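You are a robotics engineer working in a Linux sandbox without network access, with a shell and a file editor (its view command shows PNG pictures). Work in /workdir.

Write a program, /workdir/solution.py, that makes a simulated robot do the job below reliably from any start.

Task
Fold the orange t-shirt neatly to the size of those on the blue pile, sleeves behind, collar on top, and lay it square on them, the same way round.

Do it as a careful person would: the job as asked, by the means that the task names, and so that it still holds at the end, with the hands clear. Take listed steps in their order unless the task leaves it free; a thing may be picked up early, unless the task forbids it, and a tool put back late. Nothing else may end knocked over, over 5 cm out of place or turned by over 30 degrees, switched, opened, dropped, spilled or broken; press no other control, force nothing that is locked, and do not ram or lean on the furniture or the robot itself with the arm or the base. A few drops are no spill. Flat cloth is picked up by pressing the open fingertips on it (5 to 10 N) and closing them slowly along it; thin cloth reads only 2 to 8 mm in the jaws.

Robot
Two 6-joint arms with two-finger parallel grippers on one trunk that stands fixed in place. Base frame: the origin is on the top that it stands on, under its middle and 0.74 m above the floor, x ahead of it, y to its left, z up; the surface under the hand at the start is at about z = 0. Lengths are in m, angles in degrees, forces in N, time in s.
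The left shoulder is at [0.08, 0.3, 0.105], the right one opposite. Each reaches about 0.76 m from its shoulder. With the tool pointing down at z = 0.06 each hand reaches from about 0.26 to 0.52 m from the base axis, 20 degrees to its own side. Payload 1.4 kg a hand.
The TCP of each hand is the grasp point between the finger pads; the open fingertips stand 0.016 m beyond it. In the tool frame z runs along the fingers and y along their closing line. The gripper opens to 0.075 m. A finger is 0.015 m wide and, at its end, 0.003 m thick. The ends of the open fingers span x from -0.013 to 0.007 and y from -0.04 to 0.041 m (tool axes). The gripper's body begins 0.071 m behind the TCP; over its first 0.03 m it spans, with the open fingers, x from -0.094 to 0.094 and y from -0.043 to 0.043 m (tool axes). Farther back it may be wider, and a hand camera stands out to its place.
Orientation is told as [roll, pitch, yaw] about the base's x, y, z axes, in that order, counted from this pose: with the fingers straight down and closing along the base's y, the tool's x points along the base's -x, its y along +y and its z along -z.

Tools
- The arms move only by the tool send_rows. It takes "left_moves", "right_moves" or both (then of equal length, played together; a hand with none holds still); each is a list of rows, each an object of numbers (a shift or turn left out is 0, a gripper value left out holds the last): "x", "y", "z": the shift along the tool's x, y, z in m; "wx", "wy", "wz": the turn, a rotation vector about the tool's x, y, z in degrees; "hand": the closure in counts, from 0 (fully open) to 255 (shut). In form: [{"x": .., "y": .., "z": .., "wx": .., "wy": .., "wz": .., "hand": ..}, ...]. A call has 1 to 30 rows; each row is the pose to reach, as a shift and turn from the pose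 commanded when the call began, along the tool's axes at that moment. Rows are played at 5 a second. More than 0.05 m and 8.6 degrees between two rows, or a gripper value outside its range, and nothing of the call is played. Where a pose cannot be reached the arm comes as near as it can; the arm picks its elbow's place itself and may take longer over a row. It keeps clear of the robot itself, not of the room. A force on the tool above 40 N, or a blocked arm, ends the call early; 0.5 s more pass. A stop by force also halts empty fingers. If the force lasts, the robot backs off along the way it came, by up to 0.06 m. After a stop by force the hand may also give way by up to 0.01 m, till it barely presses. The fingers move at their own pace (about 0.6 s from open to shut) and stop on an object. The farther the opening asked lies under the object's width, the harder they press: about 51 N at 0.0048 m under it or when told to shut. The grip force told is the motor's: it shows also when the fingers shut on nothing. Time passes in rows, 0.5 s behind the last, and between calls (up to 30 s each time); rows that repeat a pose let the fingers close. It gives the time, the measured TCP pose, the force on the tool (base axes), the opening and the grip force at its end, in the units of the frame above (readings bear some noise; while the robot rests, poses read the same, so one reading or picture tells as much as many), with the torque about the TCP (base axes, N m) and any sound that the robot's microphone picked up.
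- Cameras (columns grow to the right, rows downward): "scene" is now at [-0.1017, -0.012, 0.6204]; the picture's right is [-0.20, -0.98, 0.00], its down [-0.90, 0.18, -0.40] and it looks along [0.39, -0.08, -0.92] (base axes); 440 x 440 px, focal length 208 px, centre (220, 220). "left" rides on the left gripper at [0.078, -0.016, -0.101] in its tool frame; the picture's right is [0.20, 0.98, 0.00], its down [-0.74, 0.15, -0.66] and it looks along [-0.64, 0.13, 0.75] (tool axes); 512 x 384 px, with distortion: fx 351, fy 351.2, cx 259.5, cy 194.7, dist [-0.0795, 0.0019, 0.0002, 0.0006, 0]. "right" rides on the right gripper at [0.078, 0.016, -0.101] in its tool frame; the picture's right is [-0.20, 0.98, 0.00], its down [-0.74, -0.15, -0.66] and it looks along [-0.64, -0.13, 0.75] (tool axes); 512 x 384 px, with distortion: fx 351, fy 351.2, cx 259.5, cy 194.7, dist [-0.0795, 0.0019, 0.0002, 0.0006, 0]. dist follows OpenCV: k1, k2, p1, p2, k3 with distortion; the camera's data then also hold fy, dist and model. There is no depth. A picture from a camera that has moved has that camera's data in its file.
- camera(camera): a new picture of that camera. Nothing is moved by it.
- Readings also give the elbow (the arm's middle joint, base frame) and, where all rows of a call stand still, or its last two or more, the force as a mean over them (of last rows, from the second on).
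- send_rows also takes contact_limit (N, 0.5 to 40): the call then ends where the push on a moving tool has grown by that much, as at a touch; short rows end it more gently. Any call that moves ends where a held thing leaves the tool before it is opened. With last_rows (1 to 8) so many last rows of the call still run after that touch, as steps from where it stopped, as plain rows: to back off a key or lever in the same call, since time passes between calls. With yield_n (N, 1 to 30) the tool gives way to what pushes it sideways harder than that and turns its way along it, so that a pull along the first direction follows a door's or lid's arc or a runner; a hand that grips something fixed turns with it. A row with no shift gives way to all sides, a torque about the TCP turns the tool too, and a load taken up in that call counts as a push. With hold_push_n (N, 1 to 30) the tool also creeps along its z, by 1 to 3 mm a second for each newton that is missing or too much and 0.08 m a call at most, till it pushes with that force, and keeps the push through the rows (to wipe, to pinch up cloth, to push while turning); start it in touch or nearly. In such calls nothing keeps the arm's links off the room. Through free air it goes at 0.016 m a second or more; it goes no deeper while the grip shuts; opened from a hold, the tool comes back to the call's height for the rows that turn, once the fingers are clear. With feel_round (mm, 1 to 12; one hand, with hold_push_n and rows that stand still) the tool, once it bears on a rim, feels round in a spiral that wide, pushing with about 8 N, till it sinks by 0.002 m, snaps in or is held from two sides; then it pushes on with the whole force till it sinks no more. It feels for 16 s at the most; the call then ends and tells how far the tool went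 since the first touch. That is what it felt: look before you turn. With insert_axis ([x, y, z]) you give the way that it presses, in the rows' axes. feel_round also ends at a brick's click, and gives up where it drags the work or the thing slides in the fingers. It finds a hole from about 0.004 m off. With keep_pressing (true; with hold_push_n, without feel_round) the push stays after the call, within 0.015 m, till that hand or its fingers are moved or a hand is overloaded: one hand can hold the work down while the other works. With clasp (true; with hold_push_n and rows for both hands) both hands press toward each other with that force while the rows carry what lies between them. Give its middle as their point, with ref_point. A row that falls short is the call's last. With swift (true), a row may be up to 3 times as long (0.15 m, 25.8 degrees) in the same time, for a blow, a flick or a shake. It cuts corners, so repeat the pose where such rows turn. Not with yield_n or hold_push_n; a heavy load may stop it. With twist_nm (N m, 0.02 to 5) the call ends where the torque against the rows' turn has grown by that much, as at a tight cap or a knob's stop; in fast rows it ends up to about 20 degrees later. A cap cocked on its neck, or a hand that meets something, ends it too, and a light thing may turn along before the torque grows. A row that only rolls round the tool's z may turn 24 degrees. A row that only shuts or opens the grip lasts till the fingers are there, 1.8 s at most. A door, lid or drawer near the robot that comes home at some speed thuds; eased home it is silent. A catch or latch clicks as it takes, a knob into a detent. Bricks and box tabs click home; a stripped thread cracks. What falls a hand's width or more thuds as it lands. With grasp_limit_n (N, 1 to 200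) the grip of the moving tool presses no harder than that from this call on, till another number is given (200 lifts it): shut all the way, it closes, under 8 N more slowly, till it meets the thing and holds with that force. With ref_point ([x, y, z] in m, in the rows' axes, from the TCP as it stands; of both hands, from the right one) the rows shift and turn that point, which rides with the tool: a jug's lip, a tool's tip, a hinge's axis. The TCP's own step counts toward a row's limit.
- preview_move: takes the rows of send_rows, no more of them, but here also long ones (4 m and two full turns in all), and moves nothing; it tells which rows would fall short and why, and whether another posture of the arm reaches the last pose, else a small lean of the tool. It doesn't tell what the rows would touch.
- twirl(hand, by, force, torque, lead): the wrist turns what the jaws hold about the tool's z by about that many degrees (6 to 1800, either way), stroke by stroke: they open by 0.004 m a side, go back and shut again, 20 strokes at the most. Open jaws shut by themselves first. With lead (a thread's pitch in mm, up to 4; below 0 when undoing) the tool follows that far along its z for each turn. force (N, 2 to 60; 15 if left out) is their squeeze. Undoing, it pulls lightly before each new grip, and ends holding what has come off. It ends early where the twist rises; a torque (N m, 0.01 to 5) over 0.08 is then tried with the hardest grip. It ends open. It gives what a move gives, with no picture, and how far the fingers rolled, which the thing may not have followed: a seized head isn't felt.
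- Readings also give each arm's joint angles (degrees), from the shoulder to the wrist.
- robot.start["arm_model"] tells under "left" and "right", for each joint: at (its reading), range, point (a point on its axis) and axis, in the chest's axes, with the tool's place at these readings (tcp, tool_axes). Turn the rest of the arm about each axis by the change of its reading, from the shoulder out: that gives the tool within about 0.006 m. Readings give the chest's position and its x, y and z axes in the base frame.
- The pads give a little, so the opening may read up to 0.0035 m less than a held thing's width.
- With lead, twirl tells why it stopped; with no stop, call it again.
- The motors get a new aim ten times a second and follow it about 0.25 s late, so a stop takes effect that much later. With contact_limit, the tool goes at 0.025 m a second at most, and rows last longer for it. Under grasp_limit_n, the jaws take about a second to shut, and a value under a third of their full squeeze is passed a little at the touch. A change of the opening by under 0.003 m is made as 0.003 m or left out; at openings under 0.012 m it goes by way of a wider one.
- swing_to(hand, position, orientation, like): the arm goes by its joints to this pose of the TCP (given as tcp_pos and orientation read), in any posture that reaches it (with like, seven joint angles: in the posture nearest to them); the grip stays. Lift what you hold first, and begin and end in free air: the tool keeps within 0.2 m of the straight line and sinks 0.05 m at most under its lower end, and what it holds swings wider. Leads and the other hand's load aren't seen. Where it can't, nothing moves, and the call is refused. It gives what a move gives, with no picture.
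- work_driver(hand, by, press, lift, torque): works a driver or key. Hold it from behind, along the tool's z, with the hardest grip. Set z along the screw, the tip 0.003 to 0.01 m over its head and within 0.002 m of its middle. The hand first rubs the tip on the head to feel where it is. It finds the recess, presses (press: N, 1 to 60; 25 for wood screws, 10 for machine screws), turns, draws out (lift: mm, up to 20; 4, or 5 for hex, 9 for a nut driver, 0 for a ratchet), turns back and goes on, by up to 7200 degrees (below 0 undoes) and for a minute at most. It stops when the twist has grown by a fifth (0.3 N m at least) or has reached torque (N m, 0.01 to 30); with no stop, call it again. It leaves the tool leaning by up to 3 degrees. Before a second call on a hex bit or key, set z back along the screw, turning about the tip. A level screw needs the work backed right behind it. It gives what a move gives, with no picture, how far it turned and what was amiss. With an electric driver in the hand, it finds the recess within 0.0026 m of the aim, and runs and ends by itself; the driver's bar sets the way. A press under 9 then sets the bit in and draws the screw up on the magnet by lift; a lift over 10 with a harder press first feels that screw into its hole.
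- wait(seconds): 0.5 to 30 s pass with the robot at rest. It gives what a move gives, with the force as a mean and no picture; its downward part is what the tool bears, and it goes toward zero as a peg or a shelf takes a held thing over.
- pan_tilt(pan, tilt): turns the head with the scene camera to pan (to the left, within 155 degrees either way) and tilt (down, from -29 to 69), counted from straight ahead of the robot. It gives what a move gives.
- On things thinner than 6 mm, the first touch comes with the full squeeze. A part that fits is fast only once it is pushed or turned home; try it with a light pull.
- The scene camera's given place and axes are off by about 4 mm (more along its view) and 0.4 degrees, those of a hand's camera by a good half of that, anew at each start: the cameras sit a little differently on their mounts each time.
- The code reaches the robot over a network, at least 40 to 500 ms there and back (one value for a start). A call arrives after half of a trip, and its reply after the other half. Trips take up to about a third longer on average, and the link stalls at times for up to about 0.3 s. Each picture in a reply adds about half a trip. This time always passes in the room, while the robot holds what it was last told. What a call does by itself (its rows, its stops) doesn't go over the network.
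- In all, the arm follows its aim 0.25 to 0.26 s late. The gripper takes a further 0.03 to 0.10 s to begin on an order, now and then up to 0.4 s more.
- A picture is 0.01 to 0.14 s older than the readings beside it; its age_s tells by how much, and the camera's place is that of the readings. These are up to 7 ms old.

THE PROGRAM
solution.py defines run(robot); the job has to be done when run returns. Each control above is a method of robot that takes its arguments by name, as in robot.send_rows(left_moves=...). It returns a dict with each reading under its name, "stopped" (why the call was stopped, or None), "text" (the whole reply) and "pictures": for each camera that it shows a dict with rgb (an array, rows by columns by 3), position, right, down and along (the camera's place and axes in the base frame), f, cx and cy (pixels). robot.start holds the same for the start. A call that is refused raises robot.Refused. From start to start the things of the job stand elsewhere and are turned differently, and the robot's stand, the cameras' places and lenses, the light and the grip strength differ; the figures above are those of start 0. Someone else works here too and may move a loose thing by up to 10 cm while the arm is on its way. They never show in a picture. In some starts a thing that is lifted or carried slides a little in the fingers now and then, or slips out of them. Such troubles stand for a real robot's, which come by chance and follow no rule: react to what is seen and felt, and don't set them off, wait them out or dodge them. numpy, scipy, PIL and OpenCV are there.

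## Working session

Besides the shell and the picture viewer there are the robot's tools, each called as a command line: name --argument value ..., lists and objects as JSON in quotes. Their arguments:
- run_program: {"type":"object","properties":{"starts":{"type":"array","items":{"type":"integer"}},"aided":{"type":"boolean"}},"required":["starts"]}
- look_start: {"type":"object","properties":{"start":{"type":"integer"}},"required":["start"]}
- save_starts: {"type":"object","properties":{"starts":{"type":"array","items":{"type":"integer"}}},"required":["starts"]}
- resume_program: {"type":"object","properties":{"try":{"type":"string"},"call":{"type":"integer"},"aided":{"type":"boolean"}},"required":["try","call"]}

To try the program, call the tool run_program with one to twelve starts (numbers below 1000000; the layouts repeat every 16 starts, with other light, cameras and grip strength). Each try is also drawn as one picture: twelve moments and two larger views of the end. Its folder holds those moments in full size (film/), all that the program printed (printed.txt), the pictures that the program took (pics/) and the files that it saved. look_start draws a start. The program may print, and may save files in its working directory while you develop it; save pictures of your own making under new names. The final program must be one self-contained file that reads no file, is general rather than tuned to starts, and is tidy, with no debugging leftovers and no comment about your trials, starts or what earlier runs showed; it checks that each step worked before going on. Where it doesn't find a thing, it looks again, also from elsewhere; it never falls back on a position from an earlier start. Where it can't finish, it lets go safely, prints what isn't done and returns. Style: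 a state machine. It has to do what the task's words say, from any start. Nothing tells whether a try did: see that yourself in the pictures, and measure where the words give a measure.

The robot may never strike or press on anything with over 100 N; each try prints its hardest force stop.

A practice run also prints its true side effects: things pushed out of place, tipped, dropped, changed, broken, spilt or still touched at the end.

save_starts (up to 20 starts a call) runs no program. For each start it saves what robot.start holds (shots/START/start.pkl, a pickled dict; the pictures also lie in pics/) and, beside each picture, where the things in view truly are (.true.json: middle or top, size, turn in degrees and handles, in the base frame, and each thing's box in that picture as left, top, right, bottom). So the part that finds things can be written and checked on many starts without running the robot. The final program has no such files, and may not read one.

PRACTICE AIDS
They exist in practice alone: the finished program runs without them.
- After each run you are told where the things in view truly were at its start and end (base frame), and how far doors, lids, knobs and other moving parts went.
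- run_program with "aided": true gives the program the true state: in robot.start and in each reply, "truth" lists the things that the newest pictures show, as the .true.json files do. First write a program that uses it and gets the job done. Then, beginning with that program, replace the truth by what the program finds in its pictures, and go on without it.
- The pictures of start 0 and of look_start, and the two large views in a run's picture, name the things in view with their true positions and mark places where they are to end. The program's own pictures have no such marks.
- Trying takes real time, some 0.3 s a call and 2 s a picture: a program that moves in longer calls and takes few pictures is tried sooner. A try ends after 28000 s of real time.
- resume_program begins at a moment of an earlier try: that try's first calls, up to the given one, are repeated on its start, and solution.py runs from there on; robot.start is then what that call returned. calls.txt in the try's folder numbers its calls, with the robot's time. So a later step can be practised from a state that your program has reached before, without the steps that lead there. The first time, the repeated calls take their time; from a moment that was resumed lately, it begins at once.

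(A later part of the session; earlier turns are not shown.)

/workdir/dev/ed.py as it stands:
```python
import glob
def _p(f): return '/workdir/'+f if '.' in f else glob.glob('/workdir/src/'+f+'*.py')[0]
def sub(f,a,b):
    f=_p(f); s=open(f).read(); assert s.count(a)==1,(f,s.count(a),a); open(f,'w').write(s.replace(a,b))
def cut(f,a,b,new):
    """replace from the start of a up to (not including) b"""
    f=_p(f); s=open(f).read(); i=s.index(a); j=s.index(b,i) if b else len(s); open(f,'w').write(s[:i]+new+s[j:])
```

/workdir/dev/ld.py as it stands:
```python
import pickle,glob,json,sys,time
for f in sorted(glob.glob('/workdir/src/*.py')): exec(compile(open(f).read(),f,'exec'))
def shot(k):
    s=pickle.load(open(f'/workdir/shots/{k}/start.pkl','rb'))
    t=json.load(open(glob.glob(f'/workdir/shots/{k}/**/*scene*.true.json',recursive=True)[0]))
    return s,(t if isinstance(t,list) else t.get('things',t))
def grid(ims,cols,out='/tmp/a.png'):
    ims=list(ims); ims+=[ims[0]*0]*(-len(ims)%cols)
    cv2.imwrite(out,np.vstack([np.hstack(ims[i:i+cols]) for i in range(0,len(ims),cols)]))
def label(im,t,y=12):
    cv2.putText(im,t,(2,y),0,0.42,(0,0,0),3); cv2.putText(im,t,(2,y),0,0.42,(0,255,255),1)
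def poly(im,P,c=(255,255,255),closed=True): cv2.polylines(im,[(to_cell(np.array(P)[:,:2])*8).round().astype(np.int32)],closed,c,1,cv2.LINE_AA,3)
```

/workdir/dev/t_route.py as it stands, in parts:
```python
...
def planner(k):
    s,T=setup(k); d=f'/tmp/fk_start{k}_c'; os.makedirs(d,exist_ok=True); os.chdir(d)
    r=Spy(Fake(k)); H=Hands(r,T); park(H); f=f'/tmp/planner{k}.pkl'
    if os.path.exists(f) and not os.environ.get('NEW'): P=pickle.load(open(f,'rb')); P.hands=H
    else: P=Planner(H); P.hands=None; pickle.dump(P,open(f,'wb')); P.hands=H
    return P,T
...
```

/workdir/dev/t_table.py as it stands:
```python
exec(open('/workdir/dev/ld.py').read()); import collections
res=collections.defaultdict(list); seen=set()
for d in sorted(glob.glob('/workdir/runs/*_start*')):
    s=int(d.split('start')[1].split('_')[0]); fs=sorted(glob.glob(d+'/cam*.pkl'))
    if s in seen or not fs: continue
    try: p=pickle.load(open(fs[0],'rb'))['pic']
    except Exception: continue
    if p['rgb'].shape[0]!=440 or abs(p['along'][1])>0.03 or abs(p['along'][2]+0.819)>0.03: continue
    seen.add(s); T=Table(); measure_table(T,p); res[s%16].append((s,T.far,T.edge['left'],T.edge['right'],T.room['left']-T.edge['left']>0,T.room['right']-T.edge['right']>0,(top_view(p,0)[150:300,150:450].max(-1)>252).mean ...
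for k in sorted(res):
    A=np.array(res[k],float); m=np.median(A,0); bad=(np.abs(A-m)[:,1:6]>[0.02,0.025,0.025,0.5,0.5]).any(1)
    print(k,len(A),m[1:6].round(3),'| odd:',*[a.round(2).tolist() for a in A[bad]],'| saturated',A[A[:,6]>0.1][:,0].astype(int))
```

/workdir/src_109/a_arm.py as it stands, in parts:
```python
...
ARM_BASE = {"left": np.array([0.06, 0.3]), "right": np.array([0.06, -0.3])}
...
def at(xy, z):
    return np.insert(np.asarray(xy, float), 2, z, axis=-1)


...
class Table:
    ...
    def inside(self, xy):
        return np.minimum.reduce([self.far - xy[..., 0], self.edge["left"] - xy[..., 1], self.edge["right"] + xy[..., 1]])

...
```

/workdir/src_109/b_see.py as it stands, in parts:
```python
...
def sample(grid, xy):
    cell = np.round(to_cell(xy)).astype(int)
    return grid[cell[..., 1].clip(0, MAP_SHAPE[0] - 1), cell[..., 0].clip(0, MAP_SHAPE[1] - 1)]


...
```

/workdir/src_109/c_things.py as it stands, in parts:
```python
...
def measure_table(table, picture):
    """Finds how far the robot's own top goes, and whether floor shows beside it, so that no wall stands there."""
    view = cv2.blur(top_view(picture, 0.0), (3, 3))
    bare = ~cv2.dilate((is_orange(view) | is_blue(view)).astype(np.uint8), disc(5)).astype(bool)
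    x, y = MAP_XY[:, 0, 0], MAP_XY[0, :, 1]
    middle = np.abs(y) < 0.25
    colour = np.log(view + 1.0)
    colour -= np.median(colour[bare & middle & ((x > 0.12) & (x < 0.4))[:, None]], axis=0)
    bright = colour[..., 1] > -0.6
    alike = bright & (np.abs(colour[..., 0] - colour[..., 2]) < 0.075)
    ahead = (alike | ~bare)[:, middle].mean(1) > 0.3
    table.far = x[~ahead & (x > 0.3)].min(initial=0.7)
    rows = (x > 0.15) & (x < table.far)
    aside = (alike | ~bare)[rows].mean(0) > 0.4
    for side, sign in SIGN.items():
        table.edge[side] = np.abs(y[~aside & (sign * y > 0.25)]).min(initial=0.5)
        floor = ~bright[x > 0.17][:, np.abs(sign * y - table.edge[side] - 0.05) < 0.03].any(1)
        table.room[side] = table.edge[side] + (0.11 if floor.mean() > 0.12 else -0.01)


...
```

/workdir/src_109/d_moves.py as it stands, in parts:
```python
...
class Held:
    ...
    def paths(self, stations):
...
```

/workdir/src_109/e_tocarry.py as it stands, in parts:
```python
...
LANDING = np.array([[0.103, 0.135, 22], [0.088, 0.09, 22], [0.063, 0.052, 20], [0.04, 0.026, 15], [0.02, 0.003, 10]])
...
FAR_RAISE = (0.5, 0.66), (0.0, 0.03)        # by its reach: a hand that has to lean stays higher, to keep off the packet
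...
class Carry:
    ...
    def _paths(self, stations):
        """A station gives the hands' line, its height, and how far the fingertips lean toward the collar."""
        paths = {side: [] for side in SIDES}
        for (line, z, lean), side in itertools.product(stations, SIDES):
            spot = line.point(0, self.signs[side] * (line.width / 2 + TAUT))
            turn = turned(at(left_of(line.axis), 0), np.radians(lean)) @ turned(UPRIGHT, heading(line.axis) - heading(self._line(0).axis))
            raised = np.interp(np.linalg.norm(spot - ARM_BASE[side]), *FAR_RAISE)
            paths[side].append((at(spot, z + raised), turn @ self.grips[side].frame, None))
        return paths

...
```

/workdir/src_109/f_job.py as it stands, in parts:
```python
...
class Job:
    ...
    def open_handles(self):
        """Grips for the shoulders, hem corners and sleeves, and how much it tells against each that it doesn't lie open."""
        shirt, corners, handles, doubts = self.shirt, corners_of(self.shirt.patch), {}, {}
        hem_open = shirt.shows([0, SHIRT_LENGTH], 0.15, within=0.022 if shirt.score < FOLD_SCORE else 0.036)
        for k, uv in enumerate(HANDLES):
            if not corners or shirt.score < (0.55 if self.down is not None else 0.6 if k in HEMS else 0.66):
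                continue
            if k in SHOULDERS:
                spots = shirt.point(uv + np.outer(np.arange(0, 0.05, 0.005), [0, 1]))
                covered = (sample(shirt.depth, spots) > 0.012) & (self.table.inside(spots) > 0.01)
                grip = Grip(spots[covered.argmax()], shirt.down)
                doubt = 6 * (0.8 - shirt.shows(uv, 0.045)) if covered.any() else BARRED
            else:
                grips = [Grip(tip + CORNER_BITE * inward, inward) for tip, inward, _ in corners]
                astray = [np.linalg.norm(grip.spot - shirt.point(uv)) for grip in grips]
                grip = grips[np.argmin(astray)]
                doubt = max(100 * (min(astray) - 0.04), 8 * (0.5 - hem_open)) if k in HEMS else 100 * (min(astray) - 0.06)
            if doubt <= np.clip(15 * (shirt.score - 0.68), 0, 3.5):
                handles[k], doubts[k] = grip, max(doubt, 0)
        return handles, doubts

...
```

View /tmp/a.png

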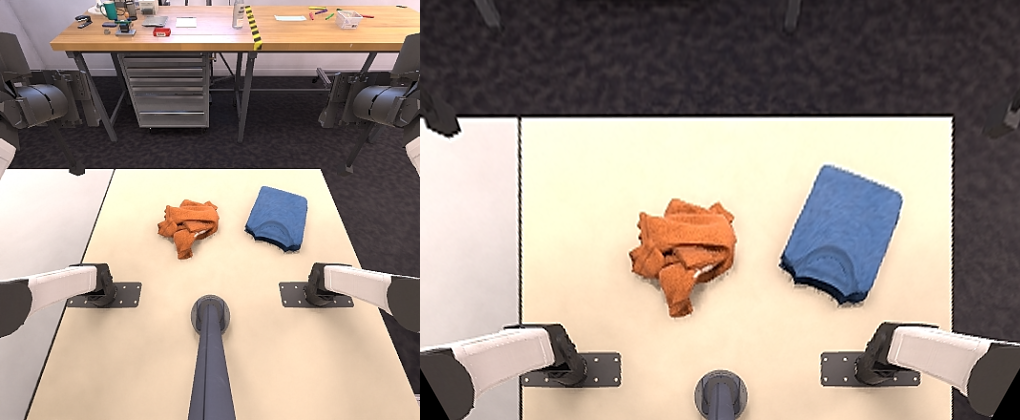

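```bash
cd /workdir; python3 - <<'E'
exec(open('dev/ed.py').read())
sub('c_things',"""    alike = bright & (np.abs(colour[..., 0] - colour[..., 2]) < 0.075)
""","""    clipped, tint = view > 250, np.abs(colour - colour[..., 2:])
    alike = bright & np.select([~clipped[..., 0], ~clipped[..., 1]], [tint[..., 0] < 0.075, tint[..., 1] < 0.05], ~clipped[..., 2])
""")
sub('f_job',"""                covered = (sample(shirt.depth, spots) > 0.012) & (self.table.inside(spots) > 0.01)
""","""                covered = (sample(shirt.depth, spots) > 0.012) & (self.table.inside(spots) > 0.01) & (sample(self.planner.clear, spots) > 0.035)
""")
sub('e_tocarry',"""            raised = np.interp(np.linalg.norm(spot - ARM_BASE[side]), *FAR_RAISE)
            paths[side].append((at(spot, z + raised), turn @ self.grips[side].frame, None))
""","""            lowest = self.hands.table.pile_top + LANDING[-1, 0] + np.interp(np.linalg.norm(spot - ARM_BASE[side]), *FAR_RAISE)
            paths[side].append((at(spot, max(z, lowest)), turn @ self.grips[side].frame, None))
""")
E
python3 dev/t_table.py; cat dev/cmp2.py; cat dev/land.py | head -60
```

```text
0 9 [0.7   0.466 0.4   1.    0.   ] | odd: | saturated []
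1 8 [0.564 0.5   0.365 1.    1.   ] | odd: [81.0, 0.54, 0.49, 0.36, 1.0, 1.0, 0.02] | saturated []
2 6 [0.628 0.454 0.422 1.    1.   ] | odd: | saturated []
3 6 [0.569 0.5   0.364 1.    1.   ] | odd: | saturated []
4 6 [0.7   0.466 0.399 1.    0.   ] | odd: | saturated []
5 5 [0.562 0.402 0.46  1.    1.   ] | odd: | saturated [ 37 245]
6 4 [0.567 0.401 0.463 1.    1.   ] | odd: | saturated []
7 6 [0.573 0.406 0.465 1.    1.   ] | odd: | saturated []
8 10 [0.574 0.5   0.369 1.    1.   ] | odd: [264.0, 0.55, 0.5, 0.37, 1.0, 1.0, 0.0] | saturated []
9 7 [0.52  0.454 0.418 1.    1.   ] | odd: | saturated []
10 6 [0.519 0.5   0.363 1.    1.   ] | odd: | saturated []
11 10 [0.7   0.363 0.439 1.    0.   ] | odd: | saturated []
12 5 [0.7   0.462 0.404 1.    0.   ] | odd: | saturated []
13 10 [0.467 0.404 0.466 1.    1.   ] | odd: | saturated []
14 4 [0.7   0.465 0.405 1.    0.   ] | odd: | saturated []
15 6 [0.518 0.453 0.416 1.    1.   ] | odd: | saturated []
exec(open('/workdir/dev/ld.py').read()); import re
for run in sys.argv[1].split(','):
  for d in sorted(glob.glob(f'/workdir/runs/{run}_*'),key=lambda d:int(d.split('start')[1])%16):
    last=None; z=None; hops=0; f1=''; S=''
    for l in open(d+'/log.txt'):
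        if ' CARRY 0' in l: z=l.split('z [')[1].split()[0]; hops=-1
        if ' SEEN' in l: hops+=1
        if ' STRIP' in l: S=l.split(' x ')[1].split()[0]
        if ' PACKET ' not in l: continue
        n=int(l[1:].split()[0]); miss=float(l.split('miss ')[1].split()[0]); a=l.split()
        c=pickle.load(open(d+'/cam%03d.pkl'%n,'rb')); t=[x for x in c['truth'] or [] if 'orange' in x['name']]
        if not t: continue
        t=t[0]; C=np.array(t['corners'])[:,:2]; nk=np.array(t['neck'])[:2]; m=C.mean(0)
        e=[C[1]-C[0]+C[2]-C[3],C[2]-C[1]+C[3]-C[0]]; e=max(e+[-e[0],-e[1]],key=lambda v:unit(v)@(m-nk)); P=Oblong(m,e,1,1); O=P.own(np.array(t['own_corners'])[:,:2])
        s=(float(a[5]),1000*(O[1,1]-O[0,1]),1000*(O[2,1]-O[3,1]))
        if miss<0.15 and last: print(d.split('/')[-1],'L%-2d'%(int(d.split('start')[1])%16),'z',z,'hops',hops,'strip',S,'w %.3f>%.3f (%+.0f) hemgap %4.0f>%4.0f (%+4.0f)  sleevegap %4.0f>%4.0f (%+4.0f)'%(last[0],s[0],1000*(s[0]-last[0]),last[1],s[1],s[1]-last[1],last[2],s[2],s[2]-last[2]))
        last=s
exec(open('/workdir/dev/ld.py').read()); import re,os
for d in sorted(glob.glob('/workdir/runs/10[68]_*')):
    L=open(d+'/log.txt').read().split('\n'); P=None; sh=[]; first=False; st=''
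    for l in L:
        m=re.search(r' pile \[\s*(\S+)\s+(\S+?)\s*\] (\S+) (\S+) (\S+)',l)
        if m and 'TRUE' not in l: v=[float(x) for x in m.groups()]; P=Oblong(v[:2],-direction(np.radians(v[2])),.229,.189)
        if 'STATE carry' in l: sh=[]; first=True; lag=[]
        m=re.search(r'shift (left|right) \[\s*(\S+)\s+(\S+?)\s*\].*tilt (\d+)',l)
        if m: sh.append((np.array([float(m[2]),float(m[3])]),int(m[4])))
        if ' touch ' in l and first: lag=eval(l.split('touch ')[1])
        if ' SEEN ' in l and first:
            first=False; n=int(l[1:].split()[0]); c=pickle.load(open(d+'/cam%03d.pkl'%n,'rb')); t=[x for x in c['truth'] if 'orange' in x['name']]
            v=top_view(c['pic'],0.057); vis=is_orange(v)[filled(P.corners())].mean()
            if not t: print(d[-12:],'vis %.2f'%vis); continue
            C=P.own(np.array(t[0]['corners'])[:,:2]); C=C[np.argsort(-C[:,0])[:2]]
            s=1 if np.linalg.norm(P.point(.08,.07)-ARM_BASE['left'])-np.linalg.norm(P.point(.08,.07)-ARM_BASE['right'])<np.linalg.norm(P.point(.08,-.07)-ARM_BASE['left'])-np.linalg.norm(P.point(.08,-.07)-ARM_BASE['right']) else -1
            C=C[np.argsort(-s*C[:,1])]
            f=lambda v:'(%4.0f %4.0f)'%tuple(1000*v)
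            print(d[-12:],'L%2d'%(int(d[-3:])%16),'vis %.2f'%vis,*['| %s shift %s tilt %2d corner %s lagxy %2.0f'%(h,f(P.own(P.centre+sh[k][0])),sh[k][1],f(C[k]-[0.095+(0.012 if '108' in d else 0)-0.012,(s,-s)[k]*0.09]),1000*np.hypot(*lag.get(SIDES[k],([0,0],))[0][:2])) for k,h in enumerate('LR')],l.split('SEEN')[1])
```

```bash
cd /workdir; python3 dev/cmp2.py 107,108,109; grep -h "crossing cost" runs/10[789]_*/log.txt | wc -l; cat dev/t_two.py | head -20
```

```text
107_start220 L12 z 0.1 hops 1 strip  w 0.190>0.205 (+15) hemgap   51>  61 ( +10)  sleevegap  -27> -25 (  +2)
108_start225 L1  z 0.1 hops 0 strip 0.172 w 0.181>0.176 (-5) hemgap   45>  43 (  -1)  sleevegap  -71> -71 (  -1)
108_start228 L4  z 0.1 hops 0 strip 0.172 w 0.187>0.201 (+14) hemgap   59>  36 ( -23)  sleevegap   -5>  -1 (  +4)
108_start230 L6  z 0.1 hops 2 strip 0.178 w 0.178>0.199 (+21) hemgap   62>  80 ( +18)  sleevegap  -21>  -5 ( +15)
108_start231 L7  z 0.15 hops 0 strip 0.182 w 0.185>0.201 (+16) hemgap   42>  62 ( +19)  sleevegap   12>  20 (  +8)
108_start232 L8  z 0.245 hops 1 strip 0.183 w 0.190>0.216 (+26) hemgap   93> 146 ( +53)  sleevegap  -24>  13 ( +37)
108_start232 L8  z 0.245 hops 0 strip 0.183 w 0.194>0.230 (+36) hemgap   54> 163 (+109)  sleevegap    3> 104 (+102)
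108_start234 L10 z 0.1 hops 0 strip 0.176 w 0.189>0.202 (+13) hemgap   25>  29 (  +4)  sleevegap   31>  31 (  +0)
108_start235 L11 z 0.1 hops 2 strip 0.173 w 0.175>0.168 (-7) hemgap   27>  89 ( +61)  sleevegap  -78>  13 ( +90)
108_start235 L11 z 0.1 hops 0 strip 0.186 w 0.185>0.207 (+22) hemgap   77>  99 ( +22)  sleevegap   41>  78 ( +36)
108_start236 L12 z 0.1 hops 0 strip 0.180 w 0.179>0.197 (+18) hemgap   34>  54 ( +20)  sleevegap  -32> -24 (  +8)
108_start237 L13 z 0.245 hops 2 strip 0.181 w 0.180>0.210 (+30) hemgap   52> 114 ( +62)  sleevegap   21>  41 ( +20)
108_start237 L13 z 0.245 hops 2 strip 0.178 w 0.181>0.207 (+26) hemgap   46> 146 (+100)  sleevegap  -38>  84 (+122)
108_start238 L14 z 0.1 hops 0 strip 0.172 w 0.171>0.185 (+14) hemgap   31>  44 ( +13)  sleevegap   12>  35 ( +22)
108_start239 L15 z 0.17 hops 0 strip 0.184 w 0.184>0.200 (+16) hemgap   65>  72 (  +7)  sleevegap   -6>  27 ( +33)
109_start240 L0  z 0.1 hops 2 strip 0.167 w 0.169>0.176 (+7) hemgap   29>  38 (  +9)  sleevegap  -14>  -9 (  +5)
109_start242 L2  z 0.1 hops 2 strip 0.173 w 0.194>0.211 (+17) hemgap   61>  93 ( +33)  sleevegap   33>  66 ( +33)
109_start243 L3  z 0.1 hops 0 strip 0.180 w 0.182>0.191 (+9) hemgap   59>  60 (  +2)  sleevegap  -18> -21 (  -4)
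109_start264 L8  z 0.245 hops 0 strip 0.182 w 0.187>0.225 (+38) hemgap   26>  90 ( +64)  sleevegap  -34>  70 (+104)
109_start264 L8  z 0.245 hops 0 strip 0.177 w 0.186>0.210 (+24) hemgap   39> 129 ( +90)  sleevegap    6>  54 ( +48)
109_start249 L9  z 0.1 hops 1 strip 0.176 w 0.178>0.188 (+10) hemgap   40>  44 (  +5)  sleevegap   -0>   3 (  +4)
109_start251 L11 z 0.1 hops 0 strip 0.172 w 0.172>0.208 (+36) hemgap   47>  82 ( +35)  sleevegap    2>  47 ( +45)
109_start251 L11 z 0.1 hops 0 strip 0.173 w 0.180>0.225 (+45) hemgap   37>  73 ( +37)  sleevegap   12>  68 ( +55)
109_start267 L11 z 0.1 hops 0 strip 0.168 w 0.176>0.211 (+35) hemgap   50>  86 ( +36)  sleevegap  -25>  35 ( +59)
109_start269 L13 z 0.245 hops 2 strip 0.187 w 0.195>0.218 (+23) hemgap   98> 197 (+100)  sleevegap   45>  91 ( +47)
109_start253 L13 z 0.245 hops 0 strip 0.169 w 0.178>0.214 (+36) hemgap   64> 135 ( +71)  sleevegap  -66>  28 ( +93)
109_start253 L13 z 0.245 hops 0 strip 0.163 w 0.170>0.195 (+25) hemgap   29> 100 ( +71)  sleevegap  -45> 102 (+147)
109_start255 L15 z 0.17 hops 0 strip 0.178 w 0.176>0.211 (+35) hemgap   63> 114 ( +51)  sleevegap  -40>  46 ( +86)
31
import sys; sys.path.insert(0,'/workdir/dev')
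exec(open('/workdir/dev/ld.py').read())
def setup(k):
    s,t=shot(k); T=Table(); measure_table(T,s['pictures']['scene'])
    b=max([x for x in t if 'blue' in x['name']],key=lambda x:x['centre'][2])
    PL={0:(0.266,0.238,30),1:(0.404,-0.183,171),2:(0.365,-0.209,168),3:(0.352,-0.151,171),4:(0.247,0.321,2),5:(0.315,-0.233,157),6:(0.347,-0.284,156),7:(0.353,-0.303,-175),8:(0.226,-0.108,-161),9:(0.326,-0.16,171),10:(0.309,-0.168,177),11:(0.587,0.073,-105),12:(0.261,0.311,-5),13:(0.277,-0.289,-161),14:(0.263,0.251,6),15:(0.286,-0.184,179)}[k%16]
    T.pile=Oblong(PL[:2],direction(np.radians(PL[2])),0.226,0.19); return s,T
A=np.radians(np.stack(np.meshgrid(np.arange(-150,11,10),np.arange(-75,76,15),np.arange(-110,111,10)),-1).reshape(-1,3))
def station(T,g,q,z):
    best=(9,)
    for sg in (1,-1):
        O={}
        for s in SIDES:
            tip=at(g.point(q-g.length/2,sg*SIGN[s]*0.075),z); tips=np.broadcast_to(tip,A.shape); F=wrist_frame(s,tips,A); ok=T.usable(s,tips,F)
            inward=-direction(heading(g.axis)+sg*SIGN[s]*np.radians(20)); lean=turned(at(left_of(g.axis),0),np.radians(15))
            dev=np.min([Rotation.from_matrix(np.swapaxes(F,1,2)@(lean@tool_frame(heading(inward)+f,0.))).magnitude() for f in (np.pi/2,-np.pi/2)],0)
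            i=[j for j in dev.argsort() if ok[j]][:400]
            if i: O[s]=(arm_balls(s,tips[i],F[i]),dev[i])
        if len(O)<2: continue
        room=room_between(O['left'][0][:,None],O['right'][0]); c=np.where(room>0.01,O['left'][1][:,None]**2+O['right'][1]**2,99)
```

```bash
cd /workdir; python3 - <<'E'
import glob,re
for run in ('108','109'):
  for d in sorted(glob.glob(f'/workdir/runs/{run}_*'),key=lambda d:int(d.split('start')[1])%16):
    out=[]; adv=None
    for l in open(d+'/log.txt'):
        if ' STRIP' in l: out.append('\n   strip '+re.search(r'(\S+ x \S+)',l)[1])
        if 'crossing cost' in l: out.append('adv '+l.split('advance ')[1].split()[0]+' '+l.split('rolls')[1].split('q6')[0])
        if 'CROSSED' in l: out.append('X '+re.search(r'(\S+ x \S+)',l)[1])
        if ' PACKET' in l: out.append('P '+re.search(r'(\S+ x \S+)',l)[1]+(' miss'+l.split('miss')[1].split()[0] if float(l.split('miss')[1].split()[0])<0.1 else ''))
        if 'STATE slide' in l: out.append('slide')
        if 'STATE carry' in l: out.append('carry')
    print(d[-12:],'L%d'%(int(d[-3:])%16),*out)
E
```

```text
108_start224 L0
108_start225 L1 
   strip 0.424 x 0.172 adv 0.22  [71, -63]  X 0.227 x 0.181 P 0.226 x 0.181 slide P 0.224 x 0.181 carry P 0.236 x 0.176 miss0.018
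108_start228 L4 
   strip 0.420 x 0.172 adv 0.16  [75, -74]  X 0.223 x 0.191 P 0.222 x 0.191 slide P 0.222 x 0.187 carry P 0.211 x 0.201 miss0.013
108_start230 L6 
   strip 0.418 x 0.178 adv 0.19  [74, -51]  X 0.239 x 0.179 P 0.240 x 0.179 slide P 0.237 x 0.178 carry P 0.233 x 0.199 miss0.017
108_start231 L7 
   strip 0.426 x 0.182 adv 0.16  [74, -75]  X 0.229 x 0.181 P 0.229 x 0.182 slide P 0.232 x 0.185 carry P 0.229 x 0.201 miss0.008
108_start232 L8 
   strip 0.427 x 0.183 adv 0.19  [69, -70]  X 0.223 x 0.192 P 0.223 x 0.192 slide P 0.216 x 0.193 slide P 0.217 x 0.190 carry P 0.209 x 0.216 miss0.021 
   strip 0.432 x 0.183 adv 0.19  [88, -76]  X 0.211 x 0.188 P 0.221 x 0.191 slide P 0.209 x 0.194 carry P 0.207 x 0.230 miss0.029
108_start234 L10 
   strip 0.430 x 0.176 adv 0.19  [70, -73]  X 0.210 x 0.191 P 0.216 x 0.193 slide P 0.212 x 0.189 carry P 0.219 x 0.202 miss0.015
108_start235 L11 
   strip 0.427 x 0.173 adv 0.13  [56, -74]  X 0.234 x 0.176 P 0.235 x 0.176 slide P 0.234 x 0.175 carry P 0.200 x 0.168 miss0.035 
   strip 0.426 x 0.186 adv 0.13  [46, -74]  X 0.237 x 0.185 P 0.237 x 0.185 slide P 0.238 x 0.185 carry P 0.255 x 0.207 miss0.053
108_start236 L12 
   strip 0.422 x 0.179 adv 0.16  [75, -74]  
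   strip 0.415 x 0.180 adv 0.16  [75, -74]  X 0.231 x 0.182 P 0.231 x 0.182 slide P 0.229 x 0.179 carry P 0.224 x 0.197 miss0.007
108_start237 L13 
   strip 0.430 x 0.181 adv 0.19  [74, -51]  X 0.229 x 0.182 P 0.230 x 0.182 slide P 0.228 x 0.180 carry P 0.229 x 0.210 miss0.030 
   strip 0.430 x 0.178 adv 0.19  [75, -51]  X 0.229 x 0.183 P 0.229 x 0.182 slide P 0.229 x 0.181 carry P 0.228 x 0.207 miss0.028
108_start238 L14 
   strip 0.430 x 0.172 adv 0.16  [66, -74]  X 0.232 x 0.169 P 0.233 x 0.169 slide P 0.229 x 0.171 carry P 0.227 x 0.185 miss0.010
108_start239 L15 
   strip 0.426 x 0.184 adv 0.22  [70, -70]  X 0.217 x 0.190 P 0.217 x 0.190 slide P 0.218 x 0.184 carry P 0.216 x 0.200 miss0.020
109_start240 L0 
   strip 0.416 x 0.167 adv 0.19  [50, -74]  X 0.221 x 0.167 P 0.220 x 0.167 slide P 0.226 x 0.169 carry P 0.215 x 0.176 miss0.033
109_start242 L2 
   strip 0.419 x 0.173 adv 0.19  [71, -59]  X 0.226 x 0.181 P 0.225 x 0.181 slide P 0.222 x 0.189 carry P 0.223 x 0.194 carry P 0.240 x 0.211 miss0.021
109_start243 L3 
   strip 0.418 x 0.180 adv 0.16  [67, -74]  X 0.218 x 0.182 P 0.217 x 0.182 slide P 0.219 x 0.182 carry P 0.218 x 0.191 miss0.009
109_start245 L5
109_start264 L8 
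   strip 0.428 x 0.182 adv 0.19  [74, -77]  X 0.212 x 0.185 P 0.219 x 0.186 slide P 0.216 x 0.187 carry P 0.208 x 0.225 miss0.031 
   strip 0.427 x 0.177 adv 0.19  [74, -76]  X 0.217 x 0.187 P 0.217 x 0.187 slide P 0.209 x 0.190 slide P 0.208 x 0.186 carry P 0.198 x 0.210 miss0.019
109_start248 L8 
   strip 0.428 x 0.181 adv 0.19  [74, -76]  X 0.214 x 0.179 P 0.215 x 0.179 P 0.215 x 0.179 P 0.215 x 0.179 
   strip 0.430 x 0.181 adv 0.19  [74, -76]  X 0.220 x 0.184 P 0.220 x 0.184 P 0.220 x 0.184 P 0.220 x 0.184
109_start249 L9 
   strip 0.420 x 0.169 adv 0.19  [39, -74]  
   strip 0.414 x 0.173 
   strip 0.414 x 0.173 
   strip 0.424 x 0.176 adv 0.19  [50, -74]  X 0.221 x 0.177 P 0.222 x 0.177 slide P 0.218 x 0.178 carry P 0.223 x 0.188 miss0.013
109_start251 L11 
   strip 0.428 x 0.172 adv 0.13  [45, -74]  X 0.239 x 0.173 P 0.239 x 0.172 slide P 0.240 x 0.172 carry P 0.253 x 0.208 miss0.033 
   strip 0.427 x 0.173 adv 0.10  [43, -74]  X 0.237 x 0.181 P 0.236 x 0.180 carry P 0.235 x 0.225 miss0.025
109_start267 L11 
   strip 0.421 x 0.168 adv 0.13  [59, -74]  X 0.231 x 0.173 P 0.231 x 0.173 slide P 0.232 x 0.173 carry P 0.230 x 0.176 carry P 0.240 x 0.211 miss0.025
109_start269 L13 
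   strip 0.424 x 0.187 adv 0.13  [74, -70]  X 0.228 x 0.193 P 0.230 x 0.193 slide P 0.230 x 0.195 carry P 0.233 x 0.218 miss0.020
109_start253 L13 
   strip 0.421 x 0.169 adv 0.13  [74, -58]  X 0.231 x 0.178 P 0.230 x 0.178 slide P 0.231 x 0.178 carry P 0.232 x 0.214 miss0.035 
   strip 0.417 x 0.163 adv 0.10  [75, -65]  X 0.237 x 0.167 P 0.236 x 0.168 slide P 0.236 x 0.170 slide P 0.237 x 0.170 carry P 0.234 x 0.195 miss0.010
109_start255 L15 
   strip 0.424 x 0.178 adv 0.22  [72, -60]  X 0.213 x 0.173 P 0.216 x 0.176 slide P 0.219 x 0.176 carry P 0.213 x 0.211 miss0.017
```

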